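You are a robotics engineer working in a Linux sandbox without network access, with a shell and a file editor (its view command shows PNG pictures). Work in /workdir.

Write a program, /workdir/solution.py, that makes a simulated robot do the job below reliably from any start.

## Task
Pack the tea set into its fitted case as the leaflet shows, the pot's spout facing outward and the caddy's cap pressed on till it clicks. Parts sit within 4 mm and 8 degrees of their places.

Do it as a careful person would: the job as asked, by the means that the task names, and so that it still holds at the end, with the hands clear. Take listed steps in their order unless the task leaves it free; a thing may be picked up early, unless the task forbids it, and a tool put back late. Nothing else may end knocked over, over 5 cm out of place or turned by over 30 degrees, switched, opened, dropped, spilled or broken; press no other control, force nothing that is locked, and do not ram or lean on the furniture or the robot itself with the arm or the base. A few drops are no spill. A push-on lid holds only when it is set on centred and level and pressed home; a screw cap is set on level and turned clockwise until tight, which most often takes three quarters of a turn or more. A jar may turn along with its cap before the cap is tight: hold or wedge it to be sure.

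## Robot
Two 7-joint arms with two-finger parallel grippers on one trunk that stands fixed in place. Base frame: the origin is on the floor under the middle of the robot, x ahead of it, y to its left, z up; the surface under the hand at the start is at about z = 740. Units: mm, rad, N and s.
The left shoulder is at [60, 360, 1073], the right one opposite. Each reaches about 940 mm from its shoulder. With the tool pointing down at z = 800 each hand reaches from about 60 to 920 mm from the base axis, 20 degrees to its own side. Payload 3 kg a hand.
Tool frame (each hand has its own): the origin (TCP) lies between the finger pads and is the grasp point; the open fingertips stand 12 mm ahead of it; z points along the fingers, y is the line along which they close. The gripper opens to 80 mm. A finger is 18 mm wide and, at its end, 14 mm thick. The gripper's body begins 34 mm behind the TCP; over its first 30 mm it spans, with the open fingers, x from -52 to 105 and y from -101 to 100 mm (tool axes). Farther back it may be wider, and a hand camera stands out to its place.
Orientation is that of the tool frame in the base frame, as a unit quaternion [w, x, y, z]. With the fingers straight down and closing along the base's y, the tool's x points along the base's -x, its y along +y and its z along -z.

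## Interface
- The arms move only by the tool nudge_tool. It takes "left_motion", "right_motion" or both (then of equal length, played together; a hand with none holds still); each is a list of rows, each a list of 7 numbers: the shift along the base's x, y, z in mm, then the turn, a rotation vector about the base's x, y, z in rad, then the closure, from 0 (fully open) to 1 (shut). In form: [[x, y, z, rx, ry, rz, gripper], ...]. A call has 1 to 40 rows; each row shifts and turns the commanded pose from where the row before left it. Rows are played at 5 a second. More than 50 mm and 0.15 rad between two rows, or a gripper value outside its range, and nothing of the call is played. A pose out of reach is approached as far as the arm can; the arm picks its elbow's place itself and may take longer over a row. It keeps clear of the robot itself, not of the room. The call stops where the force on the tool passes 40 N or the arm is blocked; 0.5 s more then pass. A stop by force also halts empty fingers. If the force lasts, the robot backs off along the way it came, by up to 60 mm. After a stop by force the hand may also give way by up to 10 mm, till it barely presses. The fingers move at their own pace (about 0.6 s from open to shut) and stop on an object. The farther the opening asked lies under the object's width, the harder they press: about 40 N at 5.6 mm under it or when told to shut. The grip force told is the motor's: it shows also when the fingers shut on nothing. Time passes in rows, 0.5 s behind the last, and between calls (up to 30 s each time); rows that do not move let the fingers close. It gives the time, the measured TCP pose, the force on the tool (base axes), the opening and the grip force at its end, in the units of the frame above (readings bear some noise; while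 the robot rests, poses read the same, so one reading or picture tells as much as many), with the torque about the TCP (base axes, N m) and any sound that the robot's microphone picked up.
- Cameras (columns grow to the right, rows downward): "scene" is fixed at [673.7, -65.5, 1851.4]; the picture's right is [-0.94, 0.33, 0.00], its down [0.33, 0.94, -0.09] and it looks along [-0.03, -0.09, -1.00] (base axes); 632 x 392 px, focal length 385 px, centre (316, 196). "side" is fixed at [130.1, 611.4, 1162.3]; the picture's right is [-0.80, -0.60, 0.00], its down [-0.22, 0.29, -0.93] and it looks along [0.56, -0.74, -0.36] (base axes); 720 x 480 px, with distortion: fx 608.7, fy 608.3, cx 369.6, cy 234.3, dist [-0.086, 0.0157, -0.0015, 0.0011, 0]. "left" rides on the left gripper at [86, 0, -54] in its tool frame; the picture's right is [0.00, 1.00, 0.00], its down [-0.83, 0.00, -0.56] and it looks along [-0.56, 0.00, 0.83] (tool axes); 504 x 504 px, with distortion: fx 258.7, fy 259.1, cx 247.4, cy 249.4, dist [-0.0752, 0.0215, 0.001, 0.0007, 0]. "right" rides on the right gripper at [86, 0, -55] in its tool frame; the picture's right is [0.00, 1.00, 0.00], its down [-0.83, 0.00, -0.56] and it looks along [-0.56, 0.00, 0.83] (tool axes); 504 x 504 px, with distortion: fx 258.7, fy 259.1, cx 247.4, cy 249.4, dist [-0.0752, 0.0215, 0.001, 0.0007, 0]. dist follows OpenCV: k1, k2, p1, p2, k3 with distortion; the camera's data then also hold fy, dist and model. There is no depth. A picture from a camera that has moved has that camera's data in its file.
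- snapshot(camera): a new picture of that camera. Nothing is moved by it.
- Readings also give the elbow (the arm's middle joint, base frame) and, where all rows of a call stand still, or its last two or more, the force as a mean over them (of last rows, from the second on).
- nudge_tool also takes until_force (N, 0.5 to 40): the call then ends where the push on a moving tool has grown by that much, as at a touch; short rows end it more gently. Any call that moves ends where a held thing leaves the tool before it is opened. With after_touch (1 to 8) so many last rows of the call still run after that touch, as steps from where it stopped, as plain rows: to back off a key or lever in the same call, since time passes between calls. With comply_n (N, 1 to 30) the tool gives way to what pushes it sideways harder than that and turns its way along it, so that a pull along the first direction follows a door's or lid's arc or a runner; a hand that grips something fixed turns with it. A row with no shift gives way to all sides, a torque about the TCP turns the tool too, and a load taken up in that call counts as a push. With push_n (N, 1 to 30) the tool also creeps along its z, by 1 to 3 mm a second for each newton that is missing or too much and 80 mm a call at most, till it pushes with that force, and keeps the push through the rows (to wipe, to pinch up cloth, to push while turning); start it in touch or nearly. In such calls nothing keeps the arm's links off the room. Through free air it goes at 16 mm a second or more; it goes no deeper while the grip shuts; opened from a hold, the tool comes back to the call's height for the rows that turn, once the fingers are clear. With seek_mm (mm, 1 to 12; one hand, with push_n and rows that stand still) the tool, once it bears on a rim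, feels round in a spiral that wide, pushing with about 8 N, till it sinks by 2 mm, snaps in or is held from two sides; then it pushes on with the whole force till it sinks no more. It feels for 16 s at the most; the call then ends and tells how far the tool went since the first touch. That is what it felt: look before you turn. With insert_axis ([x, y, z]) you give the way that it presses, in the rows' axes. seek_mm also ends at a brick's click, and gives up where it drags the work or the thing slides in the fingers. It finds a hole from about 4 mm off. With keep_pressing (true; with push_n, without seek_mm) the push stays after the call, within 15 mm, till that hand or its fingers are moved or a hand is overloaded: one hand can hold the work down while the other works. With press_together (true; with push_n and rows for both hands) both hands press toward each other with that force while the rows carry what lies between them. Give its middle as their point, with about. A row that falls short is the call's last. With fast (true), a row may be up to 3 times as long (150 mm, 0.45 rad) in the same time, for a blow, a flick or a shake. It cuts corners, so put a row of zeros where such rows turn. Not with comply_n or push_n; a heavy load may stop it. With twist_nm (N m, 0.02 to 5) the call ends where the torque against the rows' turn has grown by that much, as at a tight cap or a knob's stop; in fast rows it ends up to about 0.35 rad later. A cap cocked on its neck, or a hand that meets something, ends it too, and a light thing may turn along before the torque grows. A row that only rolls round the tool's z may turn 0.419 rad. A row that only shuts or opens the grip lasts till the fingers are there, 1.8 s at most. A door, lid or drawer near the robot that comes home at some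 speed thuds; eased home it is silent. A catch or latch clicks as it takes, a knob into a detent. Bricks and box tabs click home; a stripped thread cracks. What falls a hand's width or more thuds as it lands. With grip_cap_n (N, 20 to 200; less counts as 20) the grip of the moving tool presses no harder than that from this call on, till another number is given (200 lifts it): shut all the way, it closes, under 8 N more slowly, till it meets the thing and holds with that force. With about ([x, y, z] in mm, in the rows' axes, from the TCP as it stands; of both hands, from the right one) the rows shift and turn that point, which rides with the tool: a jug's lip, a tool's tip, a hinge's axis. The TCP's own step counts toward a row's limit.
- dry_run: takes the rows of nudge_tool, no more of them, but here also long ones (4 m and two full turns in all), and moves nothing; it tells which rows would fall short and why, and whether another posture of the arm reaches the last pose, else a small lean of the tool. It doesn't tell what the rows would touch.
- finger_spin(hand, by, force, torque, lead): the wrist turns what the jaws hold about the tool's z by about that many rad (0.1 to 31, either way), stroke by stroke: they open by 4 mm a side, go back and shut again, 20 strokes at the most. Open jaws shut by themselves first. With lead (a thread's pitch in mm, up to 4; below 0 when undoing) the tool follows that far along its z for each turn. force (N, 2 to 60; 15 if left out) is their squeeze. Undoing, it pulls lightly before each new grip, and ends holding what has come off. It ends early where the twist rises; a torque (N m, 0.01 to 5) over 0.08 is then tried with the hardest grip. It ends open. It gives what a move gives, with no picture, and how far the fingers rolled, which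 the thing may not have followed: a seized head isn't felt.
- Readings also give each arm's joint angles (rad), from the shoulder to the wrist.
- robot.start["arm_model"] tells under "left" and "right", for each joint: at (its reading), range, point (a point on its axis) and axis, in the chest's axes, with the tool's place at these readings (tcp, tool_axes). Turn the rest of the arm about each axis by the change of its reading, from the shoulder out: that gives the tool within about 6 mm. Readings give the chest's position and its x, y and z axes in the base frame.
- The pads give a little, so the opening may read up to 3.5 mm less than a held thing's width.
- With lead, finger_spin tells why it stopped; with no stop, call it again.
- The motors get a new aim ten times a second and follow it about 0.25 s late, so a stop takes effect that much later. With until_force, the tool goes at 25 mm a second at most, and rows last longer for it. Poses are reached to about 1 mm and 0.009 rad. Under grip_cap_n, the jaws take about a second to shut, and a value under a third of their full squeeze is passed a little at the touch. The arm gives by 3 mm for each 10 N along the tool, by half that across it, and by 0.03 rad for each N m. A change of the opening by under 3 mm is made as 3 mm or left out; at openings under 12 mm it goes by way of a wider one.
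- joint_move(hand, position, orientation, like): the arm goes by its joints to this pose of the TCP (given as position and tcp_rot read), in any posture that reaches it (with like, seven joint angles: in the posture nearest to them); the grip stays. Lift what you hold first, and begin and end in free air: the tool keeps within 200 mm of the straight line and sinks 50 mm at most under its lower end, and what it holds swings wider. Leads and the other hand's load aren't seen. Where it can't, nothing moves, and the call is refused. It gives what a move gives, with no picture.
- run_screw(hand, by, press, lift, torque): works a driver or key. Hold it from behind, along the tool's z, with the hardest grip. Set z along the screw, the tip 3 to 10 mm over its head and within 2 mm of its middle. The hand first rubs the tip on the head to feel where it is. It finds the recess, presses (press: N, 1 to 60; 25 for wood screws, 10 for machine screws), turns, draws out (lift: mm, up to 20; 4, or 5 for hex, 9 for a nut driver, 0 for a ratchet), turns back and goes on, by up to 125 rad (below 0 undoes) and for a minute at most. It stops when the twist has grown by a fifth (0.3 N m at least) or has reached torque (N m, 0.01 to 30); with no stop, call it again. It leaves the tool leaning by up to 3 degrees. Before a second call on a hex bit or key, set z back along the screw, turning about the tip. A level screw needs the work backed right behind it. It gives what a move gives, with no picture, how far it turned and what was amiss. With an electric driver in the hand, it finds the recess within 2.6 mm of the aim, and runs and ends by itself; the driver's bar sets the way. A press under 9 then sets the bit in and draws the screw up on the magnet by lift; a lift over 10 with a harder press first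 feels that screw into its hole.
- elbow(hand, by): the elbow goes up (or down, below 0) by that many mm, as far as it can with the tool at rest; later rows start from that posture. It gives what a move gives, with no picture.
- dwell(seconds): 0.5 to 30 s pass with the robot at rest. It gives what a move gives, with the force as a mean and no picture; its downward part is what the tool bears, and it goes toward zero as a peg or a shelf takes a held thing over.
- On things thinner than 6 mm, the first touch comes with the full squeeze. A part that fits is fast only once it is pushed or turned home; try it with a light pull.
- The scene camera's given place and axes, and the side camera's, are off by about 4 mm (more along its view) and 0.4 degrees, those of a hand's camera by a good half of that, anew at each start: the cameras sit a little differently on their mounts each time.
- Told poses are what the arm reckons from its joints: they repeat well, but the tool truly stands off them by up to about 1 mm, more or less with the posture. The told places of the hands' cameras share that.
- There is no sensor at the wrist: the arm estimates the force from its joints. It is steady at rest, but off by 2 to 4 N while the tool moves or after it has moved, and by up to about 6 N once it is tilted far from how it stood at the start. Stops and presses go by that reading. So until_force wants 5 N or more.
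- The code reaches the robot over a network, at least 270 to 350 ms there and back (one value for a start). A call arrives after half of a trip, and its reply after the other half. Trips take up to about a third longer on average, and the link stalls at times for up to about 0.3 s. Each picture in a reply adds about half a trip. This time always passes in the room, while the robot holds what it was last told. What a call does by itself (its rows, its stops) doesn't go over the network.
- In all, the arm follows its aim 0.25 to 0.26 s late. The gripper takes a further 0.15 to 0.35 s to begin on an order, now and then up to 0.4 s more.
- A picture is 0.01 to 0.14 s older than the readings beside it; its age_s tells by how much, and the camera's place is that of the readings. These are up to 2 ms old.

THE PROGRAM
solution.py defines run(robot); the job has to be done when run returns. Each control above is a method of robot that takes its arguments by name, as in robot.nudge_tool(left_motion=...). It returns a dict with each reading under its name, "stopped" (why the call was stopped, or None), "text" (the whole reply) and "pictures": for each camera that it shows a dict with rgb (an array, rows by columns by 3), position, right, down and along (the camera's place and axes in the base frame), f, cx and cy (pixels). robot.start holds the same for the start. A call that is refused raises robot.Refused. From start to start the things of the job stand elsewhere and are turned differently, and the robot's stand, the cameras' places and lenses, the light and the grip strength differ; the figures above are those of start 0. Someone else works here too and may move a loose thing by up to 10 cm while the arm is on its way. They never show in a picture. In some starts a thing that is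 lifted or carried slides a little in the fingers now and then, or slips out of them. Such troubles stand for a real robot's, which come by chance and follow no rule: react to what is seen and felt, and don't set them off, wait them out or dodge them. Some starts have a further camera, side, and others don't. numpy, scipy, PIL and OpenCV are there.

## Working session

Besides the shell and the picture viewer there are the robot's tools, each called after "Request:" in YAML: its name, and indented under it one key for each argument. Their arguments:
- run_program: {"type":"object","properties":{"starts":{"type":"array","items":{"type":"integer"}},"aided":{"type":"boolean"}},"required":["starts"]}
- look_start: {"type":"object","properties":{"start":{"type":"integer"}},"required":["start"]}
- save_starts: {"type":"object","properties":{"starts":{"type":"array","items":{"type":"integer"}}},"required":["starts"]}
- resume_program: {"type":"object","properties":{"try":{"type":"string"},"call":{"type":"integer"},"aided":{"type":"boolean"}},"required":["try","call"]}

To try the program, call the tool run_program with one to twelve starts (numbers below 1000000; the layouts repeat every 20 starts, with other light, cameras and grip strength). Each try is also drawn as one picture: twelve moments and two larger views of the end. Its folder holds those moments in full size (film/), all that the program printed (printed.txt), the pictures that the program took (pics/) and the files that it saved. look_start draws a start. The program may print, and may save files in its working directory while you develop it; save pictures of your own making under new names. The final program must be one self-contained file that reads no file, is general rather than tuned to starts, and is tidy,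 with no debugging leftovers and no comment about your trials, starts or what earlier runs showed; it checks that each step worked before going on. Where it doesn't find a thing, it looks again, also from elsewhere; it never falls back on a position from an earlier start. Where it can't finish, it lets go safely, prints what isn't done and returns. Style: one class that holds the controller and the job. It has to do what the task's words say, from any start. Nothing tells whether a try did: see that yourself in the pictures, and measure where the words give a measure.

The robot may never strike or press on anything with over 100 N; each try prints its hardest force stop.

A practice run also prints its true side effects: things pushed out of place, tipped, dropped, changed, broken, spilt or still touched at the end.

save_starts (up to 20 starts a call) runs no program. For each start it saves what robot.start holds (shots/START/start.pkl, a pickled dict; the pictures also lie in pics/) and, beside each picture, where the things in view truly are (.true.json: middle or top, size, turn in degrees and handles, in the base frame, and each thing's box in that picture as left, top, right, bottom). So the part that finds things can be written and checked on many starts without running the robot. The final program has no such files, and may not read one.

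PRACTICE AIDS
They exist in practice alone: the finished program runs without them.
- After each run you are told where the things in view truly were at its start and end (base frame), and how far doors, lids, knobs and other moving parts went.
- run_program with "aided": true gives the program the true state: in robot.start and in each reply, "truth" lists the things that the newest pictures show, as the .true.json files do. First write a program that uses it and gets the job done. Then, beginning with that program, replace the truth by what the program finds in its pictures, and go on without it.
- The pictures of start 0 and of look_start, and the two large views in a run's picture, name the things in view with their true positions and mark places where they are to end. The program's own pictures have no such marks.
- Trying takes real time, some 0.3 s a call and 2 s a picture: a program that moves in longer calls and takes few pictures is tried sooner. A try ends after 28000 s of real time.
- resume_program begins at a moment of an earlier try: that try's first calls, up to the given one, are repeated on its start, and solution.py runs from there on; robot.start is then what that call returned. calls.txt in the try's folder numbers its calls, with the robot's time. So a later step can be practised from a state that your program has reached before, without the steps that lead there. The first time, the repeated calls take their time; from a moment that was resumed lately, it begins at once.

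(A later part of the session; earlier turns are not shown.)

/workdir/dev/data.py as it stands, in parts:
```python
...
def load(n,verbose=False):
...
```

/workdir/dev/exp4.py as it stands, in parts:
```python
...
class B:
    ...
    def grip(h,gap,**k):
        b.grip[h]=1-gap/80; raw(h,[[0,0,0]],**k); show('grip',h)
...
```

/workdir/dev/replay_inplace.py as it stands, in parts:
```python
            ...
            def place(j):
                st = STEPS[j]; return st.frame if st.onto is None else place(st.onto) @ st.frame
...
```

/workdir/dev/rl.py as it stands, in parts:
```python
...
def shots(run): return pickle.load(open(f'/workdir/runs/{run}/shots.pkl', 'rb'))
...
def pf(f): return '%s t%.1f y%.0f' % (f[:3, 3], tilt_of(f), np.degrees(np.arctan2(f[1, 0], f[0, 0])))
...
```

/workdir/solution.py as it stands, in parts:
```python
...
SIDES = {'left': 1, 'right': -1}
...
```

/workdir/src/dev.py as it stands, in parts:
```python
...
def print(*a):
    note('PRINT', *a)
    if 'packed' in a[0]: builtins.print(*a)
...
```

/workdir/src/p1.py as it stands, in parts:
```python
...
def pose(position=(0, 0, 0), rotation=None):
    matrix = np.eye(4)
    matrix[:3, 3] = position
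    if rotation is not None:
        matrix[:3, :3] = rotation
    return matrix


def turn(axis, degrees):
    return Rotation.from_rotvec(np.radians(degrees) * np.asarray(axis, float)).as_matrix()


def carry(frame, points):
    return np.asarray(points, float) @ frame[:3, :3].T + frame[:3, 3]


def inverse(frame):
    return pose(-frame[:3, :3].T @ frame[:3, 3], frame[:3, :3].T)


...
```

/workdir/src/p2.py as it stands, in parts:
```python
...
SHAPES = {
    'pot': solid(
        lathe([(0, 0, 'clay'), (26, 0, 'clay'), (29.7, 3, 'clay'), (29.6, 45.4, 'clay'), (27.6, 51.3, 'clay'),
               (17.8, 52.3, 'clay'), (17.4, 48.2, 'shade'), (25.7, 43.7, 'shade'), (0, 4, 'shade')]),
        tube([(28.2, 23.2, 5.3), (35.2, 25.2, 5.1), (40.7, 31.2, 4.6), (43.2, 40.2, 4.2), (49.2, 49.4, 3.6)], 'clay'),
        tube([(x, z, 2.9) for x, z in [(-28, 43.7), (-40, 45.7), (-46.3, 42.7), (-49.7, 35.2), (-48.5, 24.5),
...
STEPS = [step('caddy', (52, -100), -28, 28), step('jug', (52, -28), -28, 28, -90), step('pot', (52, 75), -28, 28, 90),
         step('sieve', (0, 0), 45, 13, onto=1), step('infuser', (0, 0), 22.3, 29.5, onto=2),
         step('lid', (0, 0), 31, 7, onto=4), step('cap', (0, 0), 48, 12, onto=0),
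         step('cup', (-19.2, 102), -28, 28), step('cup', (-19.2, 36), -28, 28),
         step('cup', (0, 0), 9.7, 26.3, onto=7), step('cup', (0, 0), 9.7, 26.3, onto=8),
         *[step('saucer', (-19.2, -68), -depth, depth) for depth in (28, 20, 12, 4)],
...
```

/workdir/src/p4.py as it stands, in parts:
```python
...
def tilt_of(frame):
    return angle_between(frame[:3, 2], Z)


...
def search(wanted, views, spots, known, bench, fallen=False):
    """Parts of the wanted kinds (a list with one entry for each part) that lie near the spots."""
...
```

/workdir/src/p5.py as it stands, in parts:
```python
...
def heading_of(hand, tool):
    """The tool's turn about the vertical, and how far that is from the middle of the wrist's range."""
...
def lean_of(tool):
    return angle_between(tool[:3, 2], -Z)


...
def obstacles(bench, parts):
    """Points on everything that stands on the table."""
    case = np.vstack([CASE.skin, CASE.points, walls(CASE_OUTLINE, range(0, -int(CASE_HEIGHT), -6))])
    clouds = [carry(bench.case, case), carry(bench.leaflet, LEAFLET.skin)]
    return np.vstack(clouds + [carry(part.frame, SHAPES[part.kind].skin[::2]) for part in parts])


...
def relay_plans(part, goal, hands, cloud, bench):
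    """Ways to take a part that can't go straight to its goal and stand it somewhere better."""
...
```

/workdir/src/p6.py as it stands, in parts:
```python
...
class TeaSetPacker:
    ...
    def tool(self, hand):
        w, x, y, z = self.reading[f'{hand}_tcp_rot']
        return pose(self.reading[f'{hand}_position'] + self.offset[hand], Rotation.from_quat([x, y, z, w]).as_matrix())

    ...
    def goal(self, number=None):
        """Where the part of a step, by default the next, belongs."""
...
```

```bash
cd /workdir && grep -n "attempt at\|PRINT\|plan \|refound" runs/025_start4/log.txt | sed -n '38,130p' | cut -c1-210
```

```text
200: 786.5 plan 12 saucer right direct c3.9 lean 0 0 tilt 0 0 w50 open 66 head 96 -0 call 432
202: 792.2 plan 12 saucer right direct c4.0 lean 0 0 tilt 0 0 w50 open 66 head 96 -0 call 435
207: 814.7 PRINT Setback: the saucer slipped out of the fingers.
208: 814.7 -- attempt at call 446
211: 828.8 refound [('saucer', '[ 555.6 -303.4  756.6] t180.0 y-7', 0.8, '| truth d[-0.4  0.6 -0.5] t180 y83.0')] []
212: 833.5 plan 12 saucer left direct c5.0 lean 0 0 tilt 0 0 w50 open 66 head 2 -0 call 460
214: 840.1 plan 12 saucer left direct c5.2 lean 0 0 tilt 0 0 w50 open 66 head 2 -0 call 464
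219: 863.3 PRINT Setback: the saucer slipped out of the fingers.
220: 863.3 -- attempt at call 475
223: 875.5 refound [('saucer', '[573.2  78.  758.1] t180.0 y-2', 0.91, '| truth d[-0.8 -0.   1.1] t0 y-92.0')] []
224: 881.6 plan 12 saucer right direct c5.3 lean 0 0 tilt 0 0 w50 open 66 head 76 -0 call 489
226: 890.4 plan 12 saucer right direct c5.3 lean 0 0 tilt 0 0 w50 open 66 head 76 -0 call 493
231: 913.5 PRINT Setback: the saucer slipped out of the fingers.
232: 913.5 -- attempt at call 504
235: 931.5 refound [('saucer', '[400.8 168.8 740.8] t0.0 y61', 0.78, '| truth d[-1.2 -0.2  0.8] t0 y151.0')] []
236: 937.1 plan 12 saucer right direct c3.9 lean 0 0 tilt 0 0 w50 open 66 head 61 -0 call 519
238: 946.1 plan 12 saucer right direct c4.0 lean 0 0 tilt 0 0 w50 open 66 head 60 -0 call 523
243: 969.1 PRINT Setback: the saucer slipped out of the fingers.
244: 969.1 -- attempt at call 534
247: 987.2 refound [('saucer', '[456.   75.1 740.8] t0.0 y45', 0.8, '| truth d[-1.   0.1  0.9] t0 y135.0')] []
248: 992.9 plan 12 saucer right direct c4.2 lean 0 0 tilt 0 0 w50 open 66 head 135 -0 call 549
250:1003.1 plan 12 saucer right direct c4.4 lean 0 0 tilt 0 0 w50 open 66 head 135 -0 call 553
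264:1046.6 -- attempt at call 576
265:1060.3 plan 13 saucer left RELAY [445.9  95.5 778.8] c24.8 lean 30 84 tilt 180 66 w50 open 66 head -92 -135 call 578
267:1073.8 plan 13 saucer left direct c5.8 lean 0 0 tilt 0 0 w50 open 66 head -92 -0 call 586
269:1081.8 PRINT Setback: the saucer is not where it was.
270:1081.8 -- attempt at call 589
273:1098.0 refound [('saucer', '[624.4  88.6 750. ] t0.0 y-1', 0.76, '| truth d[-0.6 -0.4  1.1] t0 y-90.0')] []
274:1103.6 plan 13 saucer right direct c4.9 lean 0 0 tilt 0 0 w50 open 66 head 89 -0 call 603
276:1111.9 plan 13 saucer right direct c5.1 lean 0 0 tilt 0 0 w50 open 66 head 89 -0 call 607
281:1135.4 PRINT Setback: the saucer slipped out of the fingers.
282:1135.4 -- attempt at call 618
285:1148.9 refound [('saucer', '[612.5 -25.8 805.3] t0.9 y-45', 0.76, '| truth d[-0.5  0.2  0.3] t0 y-136.0')] []
286:1148.9 plan 13 saucer right direct c4.2 lean 1 0 tilt 1 0 w50 open 66 head 45 -0 call 631
288:1169.6 plan 13 saucer right direct c8.8 lean 1 0 tilt 1 0 w50 open 55 head 44 -0 call 634
293:1191.2 PRINT Setback: the saucer slipped out of the fingers.
294:1191.2 -- attempt at call 645
297:1203.8 refound [('saucer', '[611.9 -60.  804.9] t1.2 y122', 0.77, '| truth d[-0.1  0.1 -0. ] t0 y-148.0')] []
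298:1203.8 plan 13 saucer right direct c4.7 lean 1 0 tilt 1 0 w50 open 66 head 32 -0 call 658
300:1222.9 plan 13 saucer right direct c4.3 lean 0 0 tilt 0 0 w50 open 66 head 32 -0 call 661
312:1259.4 -- attempt at call 682
313:1259.4 plan 14 saucer right RELAY [ 628.5 -402.6  774.5] c52.2 lean 0 54 tilt 180 126 w50 open 66 head 83 90 call 683
315:1273.6 plan 14 saucer right RELAY [ 628.5 -402.6  780.7] c52.9 lean 0 54 tilt 180 126 w65 open 80 head 128 90 call 690
321:1313.8 -- attempt at call 707
324:1330.2 refound [('saucer', '[ 627.9 -420.7  756.7] t180.0 y45', 0.78, '| truth d[-0.1  0.3 -0.4] t180 y45.0')] []
325:1330.2 plan 14 saucer right RELAY [ 628.5 -474.2  782.7] c51.3 lean 0 66 tilt 180 114 w65 open 80 head 90 90 call 720
327:1345.6 plan 14 saucer right RELAY [ 628.5 -474.2  782.7] c51.3 lean 0 66 tilt 180 114 w65 open 80 head 90 90 call 727
332:1369.5 PRINT Setback: the right hand was held up on its way.
333:1369.5 -- attempt at call 737
348:1402.1 refound [('saucer', '[ 634.2 -517.7  756.5] t180.0 y52', 0.71, '| truth d[-0.8  0.3 -0.5] t180 y52.0')] []
349:1402.1 plan 14 saucer right RELAY [ 628.5 -473.8  782.8] c50.4 lean 20 66 tilt 180 94 w65 open 80 head 97 90 call 760
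354:1417.6 plan 14 saucer right RELAY [ 628.5 -473.8  782.8] c50.4 lean 20 66 tilt 180 94 w65 open 80 head 97 90 call 767
366:1441.6 PRINT Setback: the right hand was held up on its way.
367:1441.6 -- attempt at call 777
384:1474.2 refound [('saucer', '[ 633.1 -472.6  781.1] t90.1 y-1', 0.76, '| truth d[0.  0.3 0.1] t90 y-1.0')] []
385:1474.2 plan 14 saucer right RELAY [ 664.5 -476.2  762.9] c8.6 lean 20 46 tilt 90 24 w65 open 80 head 89 90 call 800
390:1505.2 plan 14 saucer right RELAY [ 627.8 -478.6  758.1] c8.0 lean 54 20 tilt 89 15 w65 open 80 head 89 45 call 807
410:1545.9 -- attempt at call 824
417:1560.8 refound [('saucer', '[ 628.7 -478.7  756.6] t180.0 y2', 0.79, '| truth d[-0.3  0.3 -0.4] t180 y3.0')] []
418:1560.8 plan 14 saucer right RELAY [ 628.5 -481.7  775.9] c51.3 lean 0 72 tilt 180 108 w50 open 66 head 2 -90 call 837
423:1577.3 plan 14 saucer right RELAY [ 628.5 -474.2  782.7] c51.1 lean 0 66 tilt 180 114 w65 open 80 head 48 90 call 844
435:1602.9 PRINT Setback: the right hand was held up on its way.
436:1602.9 -- attempt at call 854
453:1635.7 refound [('saucer', '[ 633.7 -509.6  756.6] t180.0 y48', 0.69, '| truth d[-0.3  0.4 -0.4] t180 y48.0')] []
454:1635.7 plan 14 saucer right RELAY [ 628.5 -481.6  782.7] c51.4 lean 0 66 tilt 180 114 w65 open 80 head 3 -90 call 877
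460:1652.6 plan 14 saucer right RELAY [ 628.5 -474.2  782.7] c51.4 lean 0 66 tilt 180 114 w65 open 80 head 92 90 call 885
472:1678.3 PRINT Setback: the right hand was held up on its way.
473:1678.3 -- attempt at call 895
490:1711.8 refound [('saucer', '[ 636.1 -509.   756.9] t180.0 y47', 0.67, '| truth d[-0.9 -0.  -0.2] t180 y47.0')] []
491:1711.8 plan 14 saucer right RELAY [ 628.5 -481.7  780.5] c22.9 lean 30 78 tilt 180 72 w50 open 66 head 47 -90 call 918
496:1730.0 plan 14 saucer right RELAY [ 628.5 -474.2  782.7] c51.4 lean 0 66 tilt 180 114 w65 open 80 head 91 90 call 925
508:1755.5 PRINT Setback: the right hand was held up on its way.
509:1755.5 -- attempt at call 935
526:1788.2 refound [('saucer', '[ 630.7 -510.5  756.8] t180.0 y43', 0.7, '| truth d[-0.3  0.5 -0.2] t180 y43.0')] []
527:1788.2 plan 14 saucer right RELAY [ 628.5 -481.7  780.5] c22.9 lean 30 78 tilt 180 72 w50 open 66 head 43 -90 call 958
532:1805.7 plan 14 saucer right RELAY [ 628.5 -474.2  782.7] c51.3 lean 0 66 tilt 180 114 w65 open 80 head 88 90 call 965
544:1830.7 PRINT Setback: the right hand was held up on its way.
545:1830.7 -- attempt at call 975
548:1835.1 PRINT Setback: the saucer slipped out of the fingers.
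549:1835.1 -- attempt at call 977
556:1851.2 refound [('saucer', '[ 629.2 -508.1  756.9] t180.0 y44', 0.7, '| truth d[-0.8 -0.1 -0.2] t180 y44.0')] []
557:1851.2 plan 14 saucer right RELAY [ 628.5 -481.7  780.5] c22.8 lean 30 78 tilt 180 72 w50 open 66 head 44 -90 call 990
562:1868.9 plan 14 saucer right RELAY [ 628.5 -474.2  782.7] c51.3 lean 0 66 tilt 180 114 w65 open 80 head 89 90 call 997
574:1894.4 PRINT Setback: the right hand was held up on its way.
575:1894.4 -- attempt at call 1007
592:1927.4 refound [('saucer', '[ 631.7 -508.8  756.9] t180.0 y45', 0.68, '| truth d[-0.3  0.2 -0.1] t180 y45.0')] []
593:1927.4 plan 14 saucer right RELAY [ 628.5 -481.7  780.5] c22.8 lean 30 78 tilt 180 72 w50 open 66 head 45 -90 call 1030
598:1945.9 plan 14 saucer right RELAY [ 628.5 -474.2  782.7] c51.2 lean 0 66 tilt 180 114 w65 open 80 head 89 90 call 1037
610:1971.4 PRINT Setback: the right hand was held up on its way.
611:1971.4 -- attempt at call 1047
628:2004.2 refound [('saucer', '[ 633.7 -514.2  756.7] t180.0 y52', 0.7, '| truth d[-0.3 -0.2 -0.4] t180 y52.0')] []
629:2004.2 plan 14 saucer right RELAY [ 628.5 -474.2  782.7] c51.4 lean 0 66 tilt 180 114 w65 open 80 head 7 90 call 1070
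634:2020.7 plan 14 saucer right RELAY [ 628.5 -474.2  782.7] c51.4 lean 0 66 tilt 180 114 w65 open 80 head 96 90 call 1077
```

```bash
cd /workdir && cat dev/slips.py; python3 dev/slips.py 025 016 015 2>&1 | tail -50; grep -n "load #\|plan \|stop\| gap " runs/025_start4/log.txt | sed -n 1,130p | grep -v "plan.*call.*XX" | cut -c1-170 | grep -v "^.*plan" | head -90
```

```text
# true pad overlap at each pick, and whether the part slipped afterwards
exec(open('/workdir/dev/rl.py').read())
import glob, re, collections
R = collections.defaultdict(list)
for d in sorted(sum((glob.glob(f'/workdir/runs/{p}_start*') for p in sys.argv[1:]), [])):
    S = shots(d.split('/')[-1]); L = open(d + '/log.txt').read().split('\n'); cur = None; ev = []
    for line in L:
        m = re.search(r'plan \d+ (\w+) (\w+)', line)
        if m: kind, hand = m[1], m[2]
        m = re.search(r'study #(\d+)', line)
        if m: n = int(m[1])
        m = re.match(r'\s*([\d.]+)\s+gap ([\d.]+)$', line)
        if m:
            s = S[n]; tcp = s['tool'][:3, 3]
            T = min((t for t in s['truth'] if t['name'].endswith(kind)), key=lambda t: np.linalg.norm(tcp - t['centre']), default=None)
            if T is None: cur = None; continue
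            tip = carry(s['tool'], [(-9, 0, 12), (9, 0, 12)])[:, 2].min()
            cur = dict(t=float(m[1]), over=T['centre'][2] + SHAPES[kind].middle[2] - tip, slip=None, run=d[-11:], kind=kind, hand=hand, slid=0); R[kind].append(cur); ev.append(cur)
        m = re.match(r'\s*([\d.]+)\s+stop.*in row (\d+).*left the tool', line)
        if m and cur: cur['slip'] = (round(float(m[1]) - cur['t'], 1), int(m[2]))
        m = re.search(r'load #\d+ \[([^\]]*)\]', line)
        if m and cur:
            v = np.array(m[1].split(), float); cur['slid'] = max(cur['slid'], np.linalg.norm(v[:3]) + np.linalg.norm(v[3:]) / 2)
    print(d[-11:], len(ev), 'slips', [(e['kind'], round(e['over'], 1), e['slip']) for e in ev if e['slip']], 'slid', [(e['kind'], round(e['slid'])) for e in ev if e['slid'] > 4])
for k, a in R.items(): print(k, len(a), 'slips', sum(bool(e['slip']) for e in a), 'overlap', np.percentile([e['over'] for e in a], [0, 10, 50, 90]))
Traceback (most recent call last):
  File "/workdir/dev/slips.py", line 6, in <module>
    S = shots(d.split('/')[-1]); L = open(d + '/log.txt').read().split('\n'); cur = None; ev = []
  File "<string>", line 6, in shots
FileNotFoundError: [Errno 2] No such file or directory: '/workdir/runs/015_start9/shots.pkl'
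8: 151.8   gap 42.8
9: 161.4   load #33 [-0.   0.   0.2 -0.1  0.  -0. ] e0.92 gap 42.6 err [ -0.    0.6 -41.9  -0.5  -0.2  -0.2]
11: 163.9   load #34 [-0.   0.1  0.1 -0.   0.  -0. ] e0.92 gap 42.6 err [ -0.5   0.9 -32.6  -0.2   0.2   0.3]
13: 165.9   load #35 [-0.   0.  -0.  -0.1 -0.  -0.1] e0.92 gap 42.6 err [  0.2  -0.9 -31.4   0.2  -0.1  -0.3]
15: 167.8   load #36 [-0.   0.  -0.  -0.  -0.  -0.1] e0.91 gap 42.6 err [  0.6   0.1 -32.3   0.2  -0.1  -0.3]
27: 206.7   gap 48.8
28: 216.1   load #42 [-0.  -1.2 -0.8  1.  -0.5  4.5] e0.89 gap 48.8 err [ -0.6   0.2 -42.4  -0.3   1.1   4.6]
30: 218.6   load #43 [ 0.  -0.1  0.   0.1  0.   0.4] e0.94 gap 48.8 err [ -0.    0.6 -32.4   0.   -0.3   0.4]
42: 270.9   gap 58.6
43: 277.1   load #51 [ 0.4  0.  -0.3  0.  -0.1  0. ] e0.91 gap 58.6 err [  0.2   0.2 -41.3  -0.1   0.   -0.1]
45: 279.6   load #52 [ 0. -0. -0.  0. -0. -0.] e0.92 gap 58.6 err [ -0.3   0.4 -32.9   0.3  -0.3   0.3]
57: 330.9   gap 53.0
58: 340.3   load #59 [-0.5 -0.  -0.5  0.  -0.2 -0. ] e0.81 gap 53.0 err [ -0.2   0.6 -27.7  -0.6   0.2   0.3]
60: 342.8   load #60 [ 0.1 -0.  -0.1  0.  -0.   0. ] e0.86 gap 53.0 err [ -0.2   0.1 -16.6  -0.1   0.   -0.1]
72: 379.5   gap 40.0
73: 387.1   load #65 [-0.2  0.1  0.2 -0.  -0.2  0. ] e0.79 gap 40.0 err [  0.5   1.1 -43.7   0.4   0.4   0. ]
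75: 389.6   load #66 [-0.2 -0.   0.1 -0.  -0.1  0. ] e0.80 gap 40.0 err [ -0.1  -0.3 -33.5   0.3   0.    0. ]
87: 423.7   gap 11.6
88: 430.3   load #71 [ 0.1 -0.1 -0.1 -0.   0.  -0. ] e0.81 gap 11.6 err [  0.3  -0.8 -21.2   0.2   0.2  -0.1]
90: 432.9   load #72 [ 0.1 -0.  -0.1 -0.   0.  -0. ] e0.83 gap 11.6 err [  0.1  -0.4 -11.2   0.2   0.2  -0.2]
102: 470.8   gap 43.8
103: 477.9   load #77 [ 0.1 -0.   0.  -0.   0.2  0. ] e0.95 gap 43.8 err [  0.2   0.2 -25.7   0.   -0.5   0.4]
105: 480.4   load #78 [ 0.2 -0.  -0.1  0.   0.1 -0. ] e0.88 gap 43.8 err [ -0.1  -0.5 -16.7  -0.1   0.1  -0.1]
107: 494.3    stop 275 right None [675.3, -200.0, 822.4] [-3.0, 2.2, 19.5] gap 43.8 ['heard: snap']
122: 554.4   gap 48.2
123: 560.8   load #87 [ 0.2 -0.2 -0.1 -0.1  0.3 -0. ] e0.82 gap 48.2 err [  0.3   0.5 -41.7  -0.4  -0.1   0.1]
125: 563.3   load #88 [ 0.2  0.  -0.1 -0.   0.2 -0.1] e0.85 gap 48.2 err [ -0.   -0.2 -32.4  -0.2  -0.4  -0.1]
137: 605.2   gap 48.2
138: 616.1   load #93 [-0.1  0.1  0.4  0.  -0.3  0.1] e0.83 gap 48.2 err [  0.4   0.2 -42.4  -0.1   0.1  -0.1]
140: 618.6   load #94 [-0.3  0.   0.2 -0.  -0.4 -0. ] e0.84 gap 48.2 err [ -0.2  -0.1 -31.5  -0.6  -0.1  -0.1]
152: 658.8   gap 48.4
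153: 666.2   load #99 [ 0.4 -0.1 -0.1 -0.   0.2 -0. ] e0.79 gap 48.4 err [  0.3   0.3 -41.2   0.1  -0.3  -0.4]
155: 668.8   load #100 [ 0.2  0.  -0.1 -0.   0.1 -0.1] e0.83 gap 48.4 err [ -0.7  -0.5 -30.8  -0.1  -0.3   0.1]
157: 670.7   load #101 [ 0.1  0.  -0.1 -0.   0.1 -0.1] e0.83 gap 48.4 err [ -0.2   0.6 -29.5   0.    0.1   0. ]
159: 672.7   load #102 [ 0.1  0.  -0.1 -0.   0.1 -0.1] e0.83 gap 48.4 err [  0.6   0.4 -30.4  -0.1   0.1  -0. ]
161: 674.6   load #103 [ 0.1 -0.  -0.  -0.   0.1 -0.1] e0.84 gap 48.4 err [  0.2  -0.7 -30.6  -0.2   0.1  -0.1]
173: 715.0   gap 47.6
174: 724.0   load #108 [ 0.1 -0.1  0.2 -0.  -0.1 -0. ] e0.81 gap 47.8 err [ -0.2   0.2 -41.1   0.1  -0.4   0. ]
176: 726.6   load #109 [-0.1 -0.   0.1  0.  -0.1 -0. ] e0.82 gap 47.8 err [  0.4   1.1 -30.1   0.1  -0.   -0.3]
178: 728.5   load #110 [-0.1 -0.   0.1  0.  -0.1 -0. ] e0.81 gap 47.8 err [ -0.4  -0.6 -30.1   0.1   0.   -0.3]
190: 761.7   gap 48.8
191: 771.5   load #115 [-0.7 -0.   0.1  0.   0.4 -0.1] e0.89 gap 48.8 err [ -1.6   0.1 -43.1  -0.2  -0.2   0.2]
193: 774.0   load #116 [-0.1  0.   0.  -0.   0.2  0. ] e0.88 gap 48.8 err [ -0.2   0.6 -31.6   0.    0.1   0.1]
205: 807.0   gap 48.8
206: 810.0    stop 445 right stopped in row 10 (right hand): the held thing left the tool; the commanded pose is now the measured one [568.7, -250.4, 816.4] [0.1, 1.9, 1.
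217: 854.7   gap 48.8
218: 857.7    stop 474 left stopped in row 14 (left hand): the held thing left the tool; the commanded pose is now the measured one [577.0, 31.0, 840.1] [1.5, 1.2, 2.1] g
229: 905.0   gap 48.8
230: 908.0    stop 503 right stopped in row 11 (right hand): the held thing left the tool; the commanded pose is now the measured one [421.3, 136.9, 839.9] [-0.3, 0.3, 1.
241: 960.7   gap 48.8
242: 963.8    stop 533 right stopped in row 12 (right hand): the held thing left the tool; the commanded pose is now the measured one [480.4, 34.3, 840.7] [-0.5, 1.5, 1.8
253:1017.9   gap 48.8
254:1029.5   load #149 [-0.5 -0.   0.3 -0.   0.3  0.3] e0.88 gap 48.8 err [ -0.7  -0.2 -33.8  -0.2  -0.4   0.4]
256:1032.0   load #150 [-0.1  0.   0.1 -0.   0.1  0.1] e0.87 gap 48.8 err [ -0.6  -0.2 -23.5   0.4  -0.3   0. ]
258:1034.0   load #151 [-0.  -0.   0.  -0.   0.   0.1] e0.87 gap 48.8 err [  0.2   0.  -24.4  -0.   -0.1   0.1]
279:1126.7   gap 48.8
280:1129.6    stop 617 right stopped in row 15 (right hand): the held thing left the tool; the commanded pose is now the measured one [612.1, -57.5, 851.3] [1.5, 0.5, 0.9
291:1184.2   gap 48.8
292:1187.2    stop 644 right stopped in row 6 (right hand): the held thing left the tool; the commanded pose is now the measured one [608.4, -90.5, 856.8] [0.0, 1.7, 0.7]
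303:1237.3   gap 48.8
304:1245.5   load #177 [ 0.  -0.  -0.  -0.   0.1 -0.1] e0.89 gap 48.8 err [ -0.7   0.3 -25.8   0.1  -0.2  -0.2]
306:1248.0   load #178 [-0.  -0.  -0.  -0.   0.1 -0. ] e0.87 gap 48.8 err [  0.3   0.  -15.9  -0.3  -0.1  -0.3]
318:1294.2   gap 63.2
319:1303.6   load #184 [-0.2 -0.1  0.1  0.   0.1 -0.2] e0.88 gap 63.2 err [ -24.8  228.4  -35.7 -118.2   48.9  -24.8]
330:1363.0   gap 63.2
331:1366.0    stop 737 right stopped in row 14 (right hand): the arm was blocked; the commanded pose is now the measured one [630.7, -461.5, 814.2] [0.0, 5.5, 2.0] gap 63
334:1369.5    stop 738 right None [630.6, -461.9, 855.2] [0.2, 5.1, 1.8] gap 63.2 ['the right forearm leant on something, up to 9 N']
335:1376.9   load #193 [-0.3  0.   0.2 -0.   0.2  0.2] e0.78 gap 63.2 err [ -25.2  302.   -38.2 -107.4  -44.1   29. ]
336:1376.9    stop 743 right stopped in row 3 (right hand): the arm was blocked (forearm on something outside); the commanded pose is now the measured one [630.1, -468.0,
337:1378.7    stop 744 right stopped in row 5 (right hand): the arm was blocked (forearm on something outside); the commanded pose is now the measured one [631.9, -468.4,
339:1380.5    stop 745 right None [631.9, -468.4, 813.6] [1.0, 5.8, 1.4] gap 75.2 ['the right forearm leant on something, up to 11 N', 'hardest press of base, trunk or ar
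340:1381.8    stop 746 right None [632.0, -468.5, 813.6] [1.2, 5.6, 1.5] gap 75.2 ['the right forearm leant on something, up to 10 N', 'hardest press of base, trunk or ar
341:1382.8    stop 747 right None [631.9, -468.2, 844.7] [2.5, 5.2, 0.5] gap 75.2 ['the right forearm leant on something, up to 10 N', 'hardest press of base, trunk or ar
342:1385.4    stop 749 right None [560.6, -478.8, 933.2] [-0.5, 2.2, 1.4] gap 80.0 ['hardest press of base, trunk or arm so far: 46 N']
343:1392.5    stop 752 right None [641.1, -394.3, 922.3] [0.2, 0.6, 1.6] gap 80.0 ['hardest press of base, trunk or arm so far: 46 N']
344:1395.8    stop 755 right None [690.1, -480.0, 913.9] [-0.7, 1.3, 0.7] gap 80.0 ['hardest press of base, trunk or arm so far: 46 N']
345:1399.0    stop 758 right None [640.6, -564.7, 921.6] [-0.5, 0.3, 1.6] gap 80.0 ['hardest press of base, trunk or arm so far: 46 N']
350:1402.1    stop 762 right None [635.2, -521.4, 917.9] [0.1, 0.7, 2.3] gap 80.0 ['hardest press of base, trunk or arm so far: 46 N']
351:1409.1    stop 763 right None [633.7, -520.9, 866.1] [2.0, 0.6, 1.2] gap 80.0 ['hardest press of base, trunk or arm so far: 46 N']
352:1412.4    stop 765 right None [635.6, -522.7, 866.0] [0.9, 1.4, 1.2] gap 80.0 ['hardest press of base, trunk or arm so far: 46 N']
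355:1417.6    stop 768 right None [635.0, -521.6, 866.0] [0.3, 0.2, 0.0] gap 80.0 ['hardest press of base, trunk or arm so far: 46 N']
356:1422.4    stop 769 right None [635.1, -521.7, 795.0] [-0.1, -0.4, 0.3] gap 80.0 ['hardest press of base, trunk or arm so far: 46 N']
```

```bash
cd /workdir && python3 dev/slips.py 025 016 2>&1 | cut -c1-330; cat dev/exp4.py; cat runs/026_start4/printed.txt | head -40 | cut -c1-200
```

```text
/016_start1 18 slips [] slid [('tongs', 6), ('tongs', 4)]
016_start10 22 slips [('cup', np.float64(7.0), (2.9, 5)), ('saucer', np.float64(5.6), (2.9, 11)), ('saucer', np.float64(6.2), (3.0, 22))] slid []
016_start14 18 slips [('saucer', np.float64(5.3), (3.0, 15))] slid [('sieve', 7)]
016_start17 16 slips [] slid []
/016_start2 20 slips [] slid []
/016_start4 16 slips [] slid [('brush', 14)]
/016_start7 17 slips [] slid []
/016_start8 17 slips [] slid []
/025_start0 16 slips [] slid []
/025_start1 17 slips [] slid [('tongs', 8)]
025_start10 18 slips [] slid []
025_start11 16 slips [] slid []
025_start12 16 slips [] slid []
025_start13 18 slips [] slid []
025_start15 28 slips [] slid []
025_start16 16 slips [] slid []
025_start17 16 slips [] slid []
025_start18 17 slips [] slid []
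025_start19 31 slips [('infuser', np.float64(6.6), (3.1, 13)), ('tongs', np.float64(7.5), (3.1, 11))] slid []
/025_start4 32 slips [('saucer', np.float64(4.9), (3.0, 10)), ('saucer', np.float64(4.1), (3.0, 14)), ('saucer', np.float64(4.8), (3.0, 11)), ('saucer', np.float64(4.6), (3.1, 12)), ('saucer', np.float64(5.3), (2.9, 15)), ('saucer', np.float64(4.8), (3.0, 6))] slid []
caddy 20 slips 0 overlap [21.6 22.1 24.7 27.1]
jug 20 slips 0 overlap [11.4 11.8 13.7 16.4]
pot 21 slips 0 overlap [14.8 15.4 16.8 19. ]
sieve 28 slips 0 overlap [ 7.4  9.7 12.  18.5]
infuser 26 slips 1 overlap [ 4.2  5.1  7.  25.8]
lid 20 slips 0 overlap [ 5.4  7.3  8.9 10.8]
cup 82 slips 1 overlap [2.7 4.5 6.3 8.6]
saucer 101 slips 9 overlap [1.7 3.6 5.  6.6]
tongs 37 slips 1 overlap [3.3 3.9 7.5 9.3]
brush 30 slips 0 overlap [ 2.5  4.8  7.3 11.5]
import numpy as np, cv2, pickle, time
from scipy.spatial.transform import Rotation as Rot
DOWN=np.diag([-1.,1.,-1.])
def rz(a): return Rot.from_euler('z',a,degrees=True).as_matrix()
def ry(a): return Rot.from_euler('y',a,degrees=True).as_matrix()
def rx(a): return Rot.from_euler('x',a,degrees=True).as_matrix()
class B:
    def __init__(s,robot):
        s.r=robot; s.last=robot.start; s.grip={'left':0.,'right':0.}; s.n=0; s.log=[]
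    def pose(s,h):
        q=s.last[h+'_tcp_rot']
        return np.array(s.last[h+'_position'],float),Rot.from_quat([q[1],q[2],q[3],q[0]]).as_matrix()
    def rows(s,h,p,R,step=45,g=None):
        p0,R0=s.pose(h)
        if R is None: R=R0
        d=np.array(p,float)-p0; w=Rot.from_matrix(R@R0.T).as_rotvec()
        n=int(max(1,np.ceil(np.linalg.norm(d)/step),np.ceil(np.linalg.norm(w)/0.14)))
        if g is not None: s.grip[h]=g
        return [[*map(float,d/n),*map(float,w/n),s.grip[h]]]*n
    def go(s,h,p,R=None,step=45,g=None,**k):
        rows=s.rows(h,p,R,step,g)
        t=time.time()
        s.last=s.r.nudge_tool(**{h+'_motion':rows},**k)
        print('go',h,np.round(p,1),'->',s.last[h+'_position'],s.last['stopped'],s.last[h+'_wrist_force'],list(s.last.get('pictures',{})),s.last['time_s'],round(time.time()-t,2))
        return s.last
    def snap(s,c,tag=''):
        r=s.r.snapshot(camera=c)
        p=r['pictures'][c]
        s.log.append(dict(tag=tag,cam=c,pic=p,read={k:v for k,v in s.last.items() if k not in('pictures',)},snap={k:v for k,v in r.items() if k!='pictures'}))
        return p
    def aim(s,h,target,dist,tilt,yaw=0):
        """camera looks at target from dist; tilt = angle of the view from straight down"""
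        R=rz(yaw)@ry(-(tilt-34.2))@DOWN
        al=R@np.array([-0.5625,0,0.8268])
        cam=np.array(target,float)-al*dist
        return s.go(h,cam-R@np.array([86,0,-55.]),R)
    def save(s):
        pickle.dump(s.log,open('log.pkl','wb'))
import builtins
LOG=open('log.txt','w')
def print(*a): builtins.print(*a,file=LOG,flush=True)
def run(robot):
    b=B(robot)
    def show(tag,h): 
        l=b.last; print(tag,l[h+'_position'],l[h+'_tcp_rot'],'F',l[h+'_wrist_force'],'gap',l[h+'_finger_gap'],l[h+'_gripper_force'],l['stopped'],l['time_s'],{k:v for k,v in l.items() if 'sound' in k or 'hear' in k})
    def raw(h,rows,**k):
        b.last=robot.nudge_tool(**{h+'_motion':[list(map(float,r))+[0]*(6-len(r))+[b.grip[h]] for r in rows]},**k)
    def fine(h,p,R):
        b.go(h,p,R)
        for i in range(2):
            b.last=robot.dwell(seconds=.5)
            if np.abs(b.pose(h)[0]-p).max()<.3: break
            b.go(h,p,R)
    def grip(h,gap,**k):
        b.grip[h]=1-gap/80; raw(h,[[0,0,0]],**k); show('grip',h)
    try:
        h='right'
        b.go('left',[450,350,1000],DOWN)
        b.go(h,[600,-300,900],DOWN)
        for i in range(2): b.last=robot.dwell(seconds=.5); show('dwell',h)
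        for d in ([0,0,0],[0,0,0],[.5,0,0],[.5,0,0],[-.5,0,0],[0,.5,0],[0,-.5,0]):
            raw(h,[d]); show(d,h)
        raw(h,[[0,0,-20]]*2+[[0,0,0]]*3); show('settled',h); b.last=robot.dwell(seconds=.5); show('dwell',h)
        def pp(name,h,src,zs,yaw0,w,dst,yaw1,zlow,pre=12,rel=8,press=0):
            print('=====',name)
            R0=rz(yaw0)@DOWN; R1=rz(yaw1)@DOWN
            b.grip[h]=1-min(80,w+pre)/80
            b.go(h,[*b.pose(h)[0][:2],890],None)
            b.go(h,[*src,880],R0); b.snap(h,name+' above')
            fine(h,np.array([*src,zs+12.]),R0)
            grip(h,0,grip_cap_n=40); b.last=robot.dwell(seconds=.5); show('held',h); b.snap(h,name+' held')
            b.go(h,[*src,900],R0); show('lifted',h); b.snap(h,name+' lifted')
            if name in('lid','sieve','infuser','cap'):
                o='left' if h=='right' else 'right'; sg=1 if o=='left' else -1
                b.go(h,[520,0,980],DOWN); b.go(o,[480,sg*300,980],rz(-sg*90)@DOWN)
                b.aim(o,[520,0,965],215,90,-sg*80); b.snap(o,name+' under')
                b.go(o,[480,sg*300,980],rz(-sg*80)@DOWN); b.go(o,[450,sg*350,1000],DOWN)
            b.go(h,[*dst,900],R1)
            fine(h,np.array([*dst,zlow+12.]),R1); b.snap(h,name+' hover')
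            raw(h,[[0,0,-2]]*25,until_force=7); show('touch',h); print(b.last['text'][:0],[l for l in b.last['text'].split('\n') if not l.startswith(('left_','right_','chest'))])
            b.last=robot.dwell(seconds=.5); show('dwell',h); b.snap(h,name+' down')
            if press:
                for i in range(3):
                    raw(h,[[0,0,-1]]*15,until_force=press); show('press',h); print([l for l in b.last['text'].split('\n') if not l.startswith(('left_','right_','chest'))])
                    if b.last[h+'_wrist_force'][2]>25: break
            grip(h,w+rel); b.go(h,[*dst,890],R1); b.snap(h,name+' done')
            print([ (t['name'],t['centre'],t['yaw'],t['tilt'],t['foot_top_z']) for t in b.last.get('truth',[]) if name in t['name'] and abs(t['centre'][1]+50)<150])
        cx,cy=573.2,-49.9
        r,l='right','left'
        def park(h): b.go(h,[450,350 if h==l else -350,1000],DOWN)
        pp('caddy',r,(670,-425),749+36,0,44,(cx+52,cy-100),0,830)
        pp('jug',r,(679,-243),749+44,-77+0,50,(cx+52,cy-28),-90,838)
        pp('sieve',r,(585,-425),749+14.5,0,54,(cx+52,cy-28),0,840)
        pp('cap',r,(664,-327),749+3,0,44,(cx+52,cy-100),0,835,press=12)
        pp('cup',r,(580,-255),749+29,0,50,(cx-19,cy+36),0,822)
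        pp('cup',r,(585,-340),749+29,0,50,(cx-19,cy+36),0,840)
        pp('saucer',r,(495,-255),749+1.5,6,50,(cx-19,cy-68),0,793,rel=4)
        pp('tongs',r,(515,-380),749+9,-90,14,(cx-76,cy+68),-90,803,pre=20)
        pp('brush',r,(472,-380),749+9,-90,14,(cx-76,cy-70),-90,803,pre=20)
        park(r)
        pp('pot',l,(684.5,184),749+34,77.4,59,(cx+52,cy+75),-90,826)
        pp('infuser',l,(699,303),749+31,0,41,(cx+52,cy+75),0,860)
        pp('lid',l,(578,150),749+14,0,13,(cx+52,cy+75),0,842,pre=20)
        pp('saucer',l,(495,155),749+1.5,-6,50,(cx-19,cy-68),0,793,rel=4)
        pp('saucer',l,(490,240),749+1.5,-2,50,(cx-19,cy-68),0,793,rel=4)
        for yaw,tilt,d in [(0,0,260),(0,45,260),(-70,50,230)]:
            b.aim(l,[575,-50,800],d,tilt,yaw); b.snap(l,'end')
        park(l)
    finally:
        b.save()
```

```bash
cd /workdir && cat > dev/slips2.py <<'EOF'
exec(open('/workdir/dev/rl.py').read())
import glob, re, collections
for d in sorted(sum((glob.glob(f'/workdir/runs/{p}') for p in sys.argv[1:]), [])):
    S = shots(d.split('/')[-1]); L = open(d + '/log.txt').read().split('\n'); cur = None; ev = []
    for line in L:
        m = re.search(r'plan \d+ (\w+) (\w+).*head (\S+) (\S+)', line)
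        if m: kind, hand, heads = m[1], m[2], (m[3], m[4])
        m = re.search(r'study #(\d+)', line)
        if m: n = int(m[1])
        m = re.match(r'\s*([\d.]+)\s+gap ([\d.]+)$', line)
        if m:
            cur = None
            if kind != 'saucer': continue
            s = S[n]; tcp = s['tool'][:3, 3]
            T = min((t for t in s['truth'] if t['name'].endswith(kind)), key=lambda t: np.linalg.norm(tcp - t['centre']))
            rel = carry(inverse(s['tool']), T['centre']); yaw = (np.degrees(np.arctan2(s['tool'][1, 0], s['tool'][0, 0])) - T['yaw'] + 45) % 90 - 45
            cur = [d[-11:], m[1], hand, 'gap', m[2], 'rel', rel, 'yaw %.1f' % yaw, 'lean %.1f' % lean_of(s['tool']), 'tilt', T['tilt'], 'head', heads, 'at', np.array(T['centre']), T['name']]; ev.append(cur)
        m = re.match(r'\s*([\d.]+)\s+stop.*in row (\d+).*left the tool.*?(\[[^\]]*\])', line)
        if m and cur: cur += ['SLIP row', m[2], m[3]]
    for e in ev[:12]: print(*e)
EOF
python3 dev/slips2.py 025_start4 016_start4 016_start10 025_start10 016_start14 | cut -c1-230
```

```text
016_start10 940.0 left gap 49.0 rel [ 0.8  0.6 10.4] yaw -0.3 lean 0.2 tilt 0 head ('-2', '-0') at [490. 340. 753.] square bamboo saucer SLIP row 11 [517.1, 187.6, 839.8]
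016_start10 995.9 right gap 49.0 rel [-0.4  0.1 11. ] yaw 0.1 lean 0.3 tilt 0 head ('96', '-0') at [ 495. -155.  753.] square bamboo saucer
016_start10 1052.0 left gap 49.0 rel [ 1.1 -0.7 11.1] yaw -0.6 lean 10.4 tilt 10 head ('-19', '0') at [428. 434. 749.] square bamboo saucer SLIP row 22 [554.6, -18.9, 838.7]
016_start10 1112.2 right gap 49.0 rel [1.  0.3 9.7] yaw -0.3 lean 0.2 tilt 0 head ('-1', '-0') at [549.   0. 791.] square bamboo saucer
016_start10 1170.3 left gap 63.2 rel [ 2.5  0.1 11.7] yaw 44.6 lean 0.1 tilt 0 head ('-51', '-45') at [495. 255. 753.] square bamboo saucer
016_start10 1207.6 left gap 49.0 rel [ 0.8  1.5 10. ] yaw -0.3 lean 0.2 tilt 0 head ('-0', '0') at [362. 213. 744.] square bamboo saucer
016_start10 1281.1 left gap 49.0 rel [ 2.5 -0.1 10.8] yaw -0.1 lean 0.3 tilt 0 head ('-90', '0') at [518. 225. 753.] square bamboo saucer
016_start14 1237.0 right gap 49.0 rel [ 0.2 -1.5 10.6] yaw -0.2 lean 0.4 tilt 0 head ('84', '-0') at [495. 105. 753.] square bamboo saucer
016_start14 1282.4 right gap 49.0 rel [ 0.6 -0.6 10.8] yaw -0.6 lean 0.1 tilt 0 head ('96', '-0') at [ 495. -305.  753.] square bamboo saucer
016_start14 1325.8 right gap 49.0 rel [ 0.4 -0.2 10.7] yaw 0.1 lean 0.1 tilt 0 head ('88', '-0') at [490. 190. 753.] square bamboo saucer SLIP row 15 [534.3, -57.4, 840.8]
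/016_start4 845.4 right gap 48.8 rel [-2.  -2.6 12.7] yaw -0.1 lean 0.2 tilt 0 head ('96', '-0') at [ 545. -305.  753.] square bamboo saucer
/016_start4 896.1 right gap 48.8 rel [-2.  -2.4 11.5] yaw -0.4 lean 0.4 tilt 0 head ('84', '-0') at [545. 105. 753.] square bamboo saucer
/016_start4 947.5 left gap 48.8 rel [-0.8  0.1 11.4] yaw -0.2 lean 0.3 tilt 0 head ('2', '-0') at [545. 275. 753.] square bamboo saucer
/016_start4 1003.0 right gap 48.8 rel [-2.5 -3.1 12.2] yaw -0.6 lean 0.4 tilt 0 head ('76', '-0') at [349. 259. 744.] square bamboo saucer
025_start10 835.7 right gap 49.2 rel [-0. -0.  9.] yaw -0.6 lean 0.2 tilt 0 head ('96', '-0') at [ 495. -155.  753.] square bamboo saucer
025_start10 884.6 left gap 49.0 rel [0.7 1.  9.5] yaw -0.1 lean 0.2 tilt 0 head ('-2', '-0') at [490. 340. 753.] square bamboo saucer
025_start10 929.2 left gap 49.0 rel [1.9 0.5 9.9] yaw -0.0 lean 0.5 tilt 0 head ('-96', '-0') at [495. 255. 753.] square bamboo saucer
025_start10 979.4 left gap 49.0 rel [ 1.1  0.9 10.8] yaw -0.1 lean 10.0 tilt 10 head ('-19', '-0') at [428. 434. 749.] square bamboo saucer
/025_start4 761.7 right gap 48.8 rel [ 0.7 -0.7 10.6] yaw -0.4 lean 0.3 tilt 0 head ('84', '-0') at [545. 105. 753.] square bamboo saucer
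/025_start4 807.0 right gap 48.8 rel [ 0.5 -0.6 11.2] yaw -0.1 lean 0.4 tilt 0 head ('96', '-0') at [ 545. -305.  753.] square bamboo saucer SLIP row 10 [568.7, -250.4, 816.4]
/025_start4 854.7 left gap 48.8 rel [-0.8  1.1 12. ] yaw -0.4 lean 0.1 tilt 0 head ('2', '-0') at [545. 275. 753.] square bamboo saucer SLIP row 14 [577.0, 31.0, 840.1]
/025_start4 905.0 right gap 48.8 rel [ 0.7 -1.1 11.2] yaw -0.8 lean 0.0 tilt 0 head ('76', '-0') at [349. 259. 744.] square bamboo saucer SLIP row 11 [421.3, 136.9, 839.9]
/025_start4 960.7 right gap 48.8 rel [-1.  -2.5 11.5] yaw -0.4 lean 0.1 tilt 0 head ('60', '-0') at [402. 169. 744.] square bamboo saucer SLIP row 12 [480.4, 34.3, 840.7]
/025_start4 1017.9 right gap 48.8 rel [ 1.2  0.  11.4] yaw -0.2 lean 0.3 tilt 0 head ('135', '-0') at [457.  75. 744.] square bamboo saucer
/025_start4 1126.7 right gap 48.8 rel [ 0.2  0.  10.8] yaw -0.4 lean 0.4 tilt 0 head ('89', '-0') at [625.  89. 753.] square bamboo saucer SLIP row 15 [612.1, -57.5, 851.3]
/025_start4 1184.2 right gap 48.8 rel [ 0.4 -0.6 11.3] yaw 0.5 lean 0.5 tilt 0 head ('44', '-0') at [613. -26. 809.] square bamboo saucer SLIP row 6 [608.4, -90.5, 856.8]
/025_start4 1237.3 right gap 48.8 rel [ 0.1 -0.5 11. ] yaw -0.4 lean 0.3 tilt 0 head ('32', '-0') at [612. -60. 809.] square bamboo saucer
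/025_start4 1294.2 right gap 63.2 rel [ 1.8  1.  11.2] yaw 44.9 lean 0.4 tilt 180 head ('128', '90') at [ 556. -304.  753.] square bamboo saucer
/025_start4 1363.0 right gap 63.2 rel [ 0.2  0.3 11.5] yaw -44.7 lean 0.1 tilt 180 head ('90', '90') at [ 628. -421.  753.] square bamboo saucer
/025_start4 1434.2 right gap 63.2 rel [ 1.5  0.2 13.6] yaw 44.7 lean 19.8 tilt 180 head ('97', '90') at [ 635. -518.  753.] square bamboo saucer
```

```bash
cd /workdir && cat > dev/flip.py <<'EOF'
exec(open('/workdir/dev/rl.py').read())
import time, types
sys.modules['solution'] = sys.modules['__main__']
states = pickle.load(open('/workdir/runs/025_start4/states.pkl', 'rb'))
for call in (682, 837 - 13, 895):
    if call not in states: print(sorted(states)); continue
    st = pickle.loads(states[call]); bench = st['bench']
    parts = list(st['packed'].values()) + st['loose']
    ps = [p for p in st['loose'] + st['lost'] if p.kind == 'saucer']
    print(call, [pf(p.frame) for p in ps])
    part = ps[0]
    if tilt_of(part.frame) < 170:
        part = Record(kind='saucer', frame=pose((628.7, -478.7 + (call - 824) / 2, 756.6), turn(Z, 20) @ turn(X, 180)))
    cloud = obstacles(bench, [p for p in parts if p is not ps[0]])
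    t = time.time()
    pl = relay_plans(part, bench.case @ STEPS[14].frame, list(SIDES), cloud, bench)
    print(len(pl), '%.1fs' % (time.time() - t))
    for p in pl[:4] + pl[20:200:60]: print('  ', p.hand, p.goal[:3, 3], 'c%.1f' % p.cost, 'lean %.0f %.0f' % (lean_of(p.pick), lean_of(p.place)), 'tilt %.0f' % tilt_of(p.goal), 'w%.0f' % p.grip.width, 'head %.0f %.0f' % (heading_of(p.hand, p.pick)[0], heading_of(p.hand, p.place)[0]), 'grip', p.grip.tool[:3, 3], 'zaxis', p.place[:3, 2], 'low %.1f' % carry(p.goal, SHAPES['saucer'].corners)[:, 2].min())
EOF
python3 dev/flip.py
```

```text
682 ['[ 555.6 -303.4  756.6] t180.0 y-7']
347 11.8s
   right [ 445.9 -295.2  796.9] c39.8 lean 27 84 tilt 69 w65 head 128 135 grip [ 0.  -0.  -9.8] zaxis [ 0.7 -0.7 -0.1] low 766.4
   right [ 445.9 -295.2  795.2] c39.9 lean 27 84 tilt 69 w65 head 128 135 grip [ 1.3  1.3 -9.8] zaxis [ 0.7 -0.7 -0.1] low 764.7
   right [ 595.2 -336.5  805.9] c40.2 lean 27 84 tilt 69 w65 head 128 -45 grip [ 0.  -0.  -9.8] zaxis [-0.7  0.7 -0.1] low 775.4
   right [ 595.2 -336.5  804.2] c40.2 lean 27 84 tilt 69 w65 head 128 -45 grip [ 1.3  1.3 -9.8] zaxis [-0.7  0.7 -0.1] low 773.7
   right [ 631.2 -336.5  804.2] c40.8 lean 27 84 tilt 69 w65 head 38 -45 grip [-1.3  1.3 -9.8] zaxis [-0.7  0.7 -0.1] low 773.7
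   right [ 445.9 -295.2  784.2] c45.6 lean 27 84 tilt 69 w52 head 158 135 grip [13.9  0.4 -9.8] zaxis [ 0.7 -0.7 -0.1] low 757.1
   right [ 624.8 -333.9  789.8] c51.2 lean 27 84 tilt 69 w50 head 173 180 grip [17.2 -0.  -9.8] zaxis [ 1.  -0.  -0.1] low 766.5
824 ['[ 628.  -479.   757.5] t14.6 y-1']
274 6.7s
   right [ 628.5 -481.6  788.2] c36.0 lean 27 84 tilt 69 w50 head 20 -90 grip [-19.    0.   -9.8] zaxis [ 0.   1.  -0.1] low 764.8
   right [ 628.5 -481.6  786.5] c36.0 lean 27 84 tilt 69 w50 head 20 -90 grip [-20.8   0.   -9.8] zaxis [ 0.   1.  -0.1] low 763.1
   right [ 628.5 -481.6  789.9] c36.3 lean 27 84 tilt 69 w50 head 20 -90 grip [-17.2   0.   -9.8] zaxis [ 0.   1.  -0.1] low 766.5
   right [ 628.5 -481.6  788.2] c36.4 lean 27 84 tilt 69 w50 head -70 -90 grip [  0.  -19.   -9.8] zaxis [ 0.   1.  -0.1] low 764.8
   right [ 700.5 -481.6  788.2] c37.3 lean 27 84 tilt 69 w50 head -70 -90 grip [  0.  -19.   -9.8] zaxis [ 0.   1.  -0.1] low 764.8
   right [ 631.2 -408.5  789.9] c39.2 lean 27 84 tilt 69 w50 head 110 -45 grip [ 0.  17.2 -9.8] zaxis [-0.7  0.7 -0.1] low 766.5
   right [ 628.5 -445.6  805.9] c41.0 lean 27 84 tilt 69 w65 head 65 -90 grip [ 0.   0.  -9.8] zaxis [ 0.   1.  -0.1] low 775.4
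895 []Traceback (most recent call last):
  File "/workdir/dev/flip.py", line 11, in <module>
    part = ps[0]
           ~~^^^
IndexError: list index out of range
```

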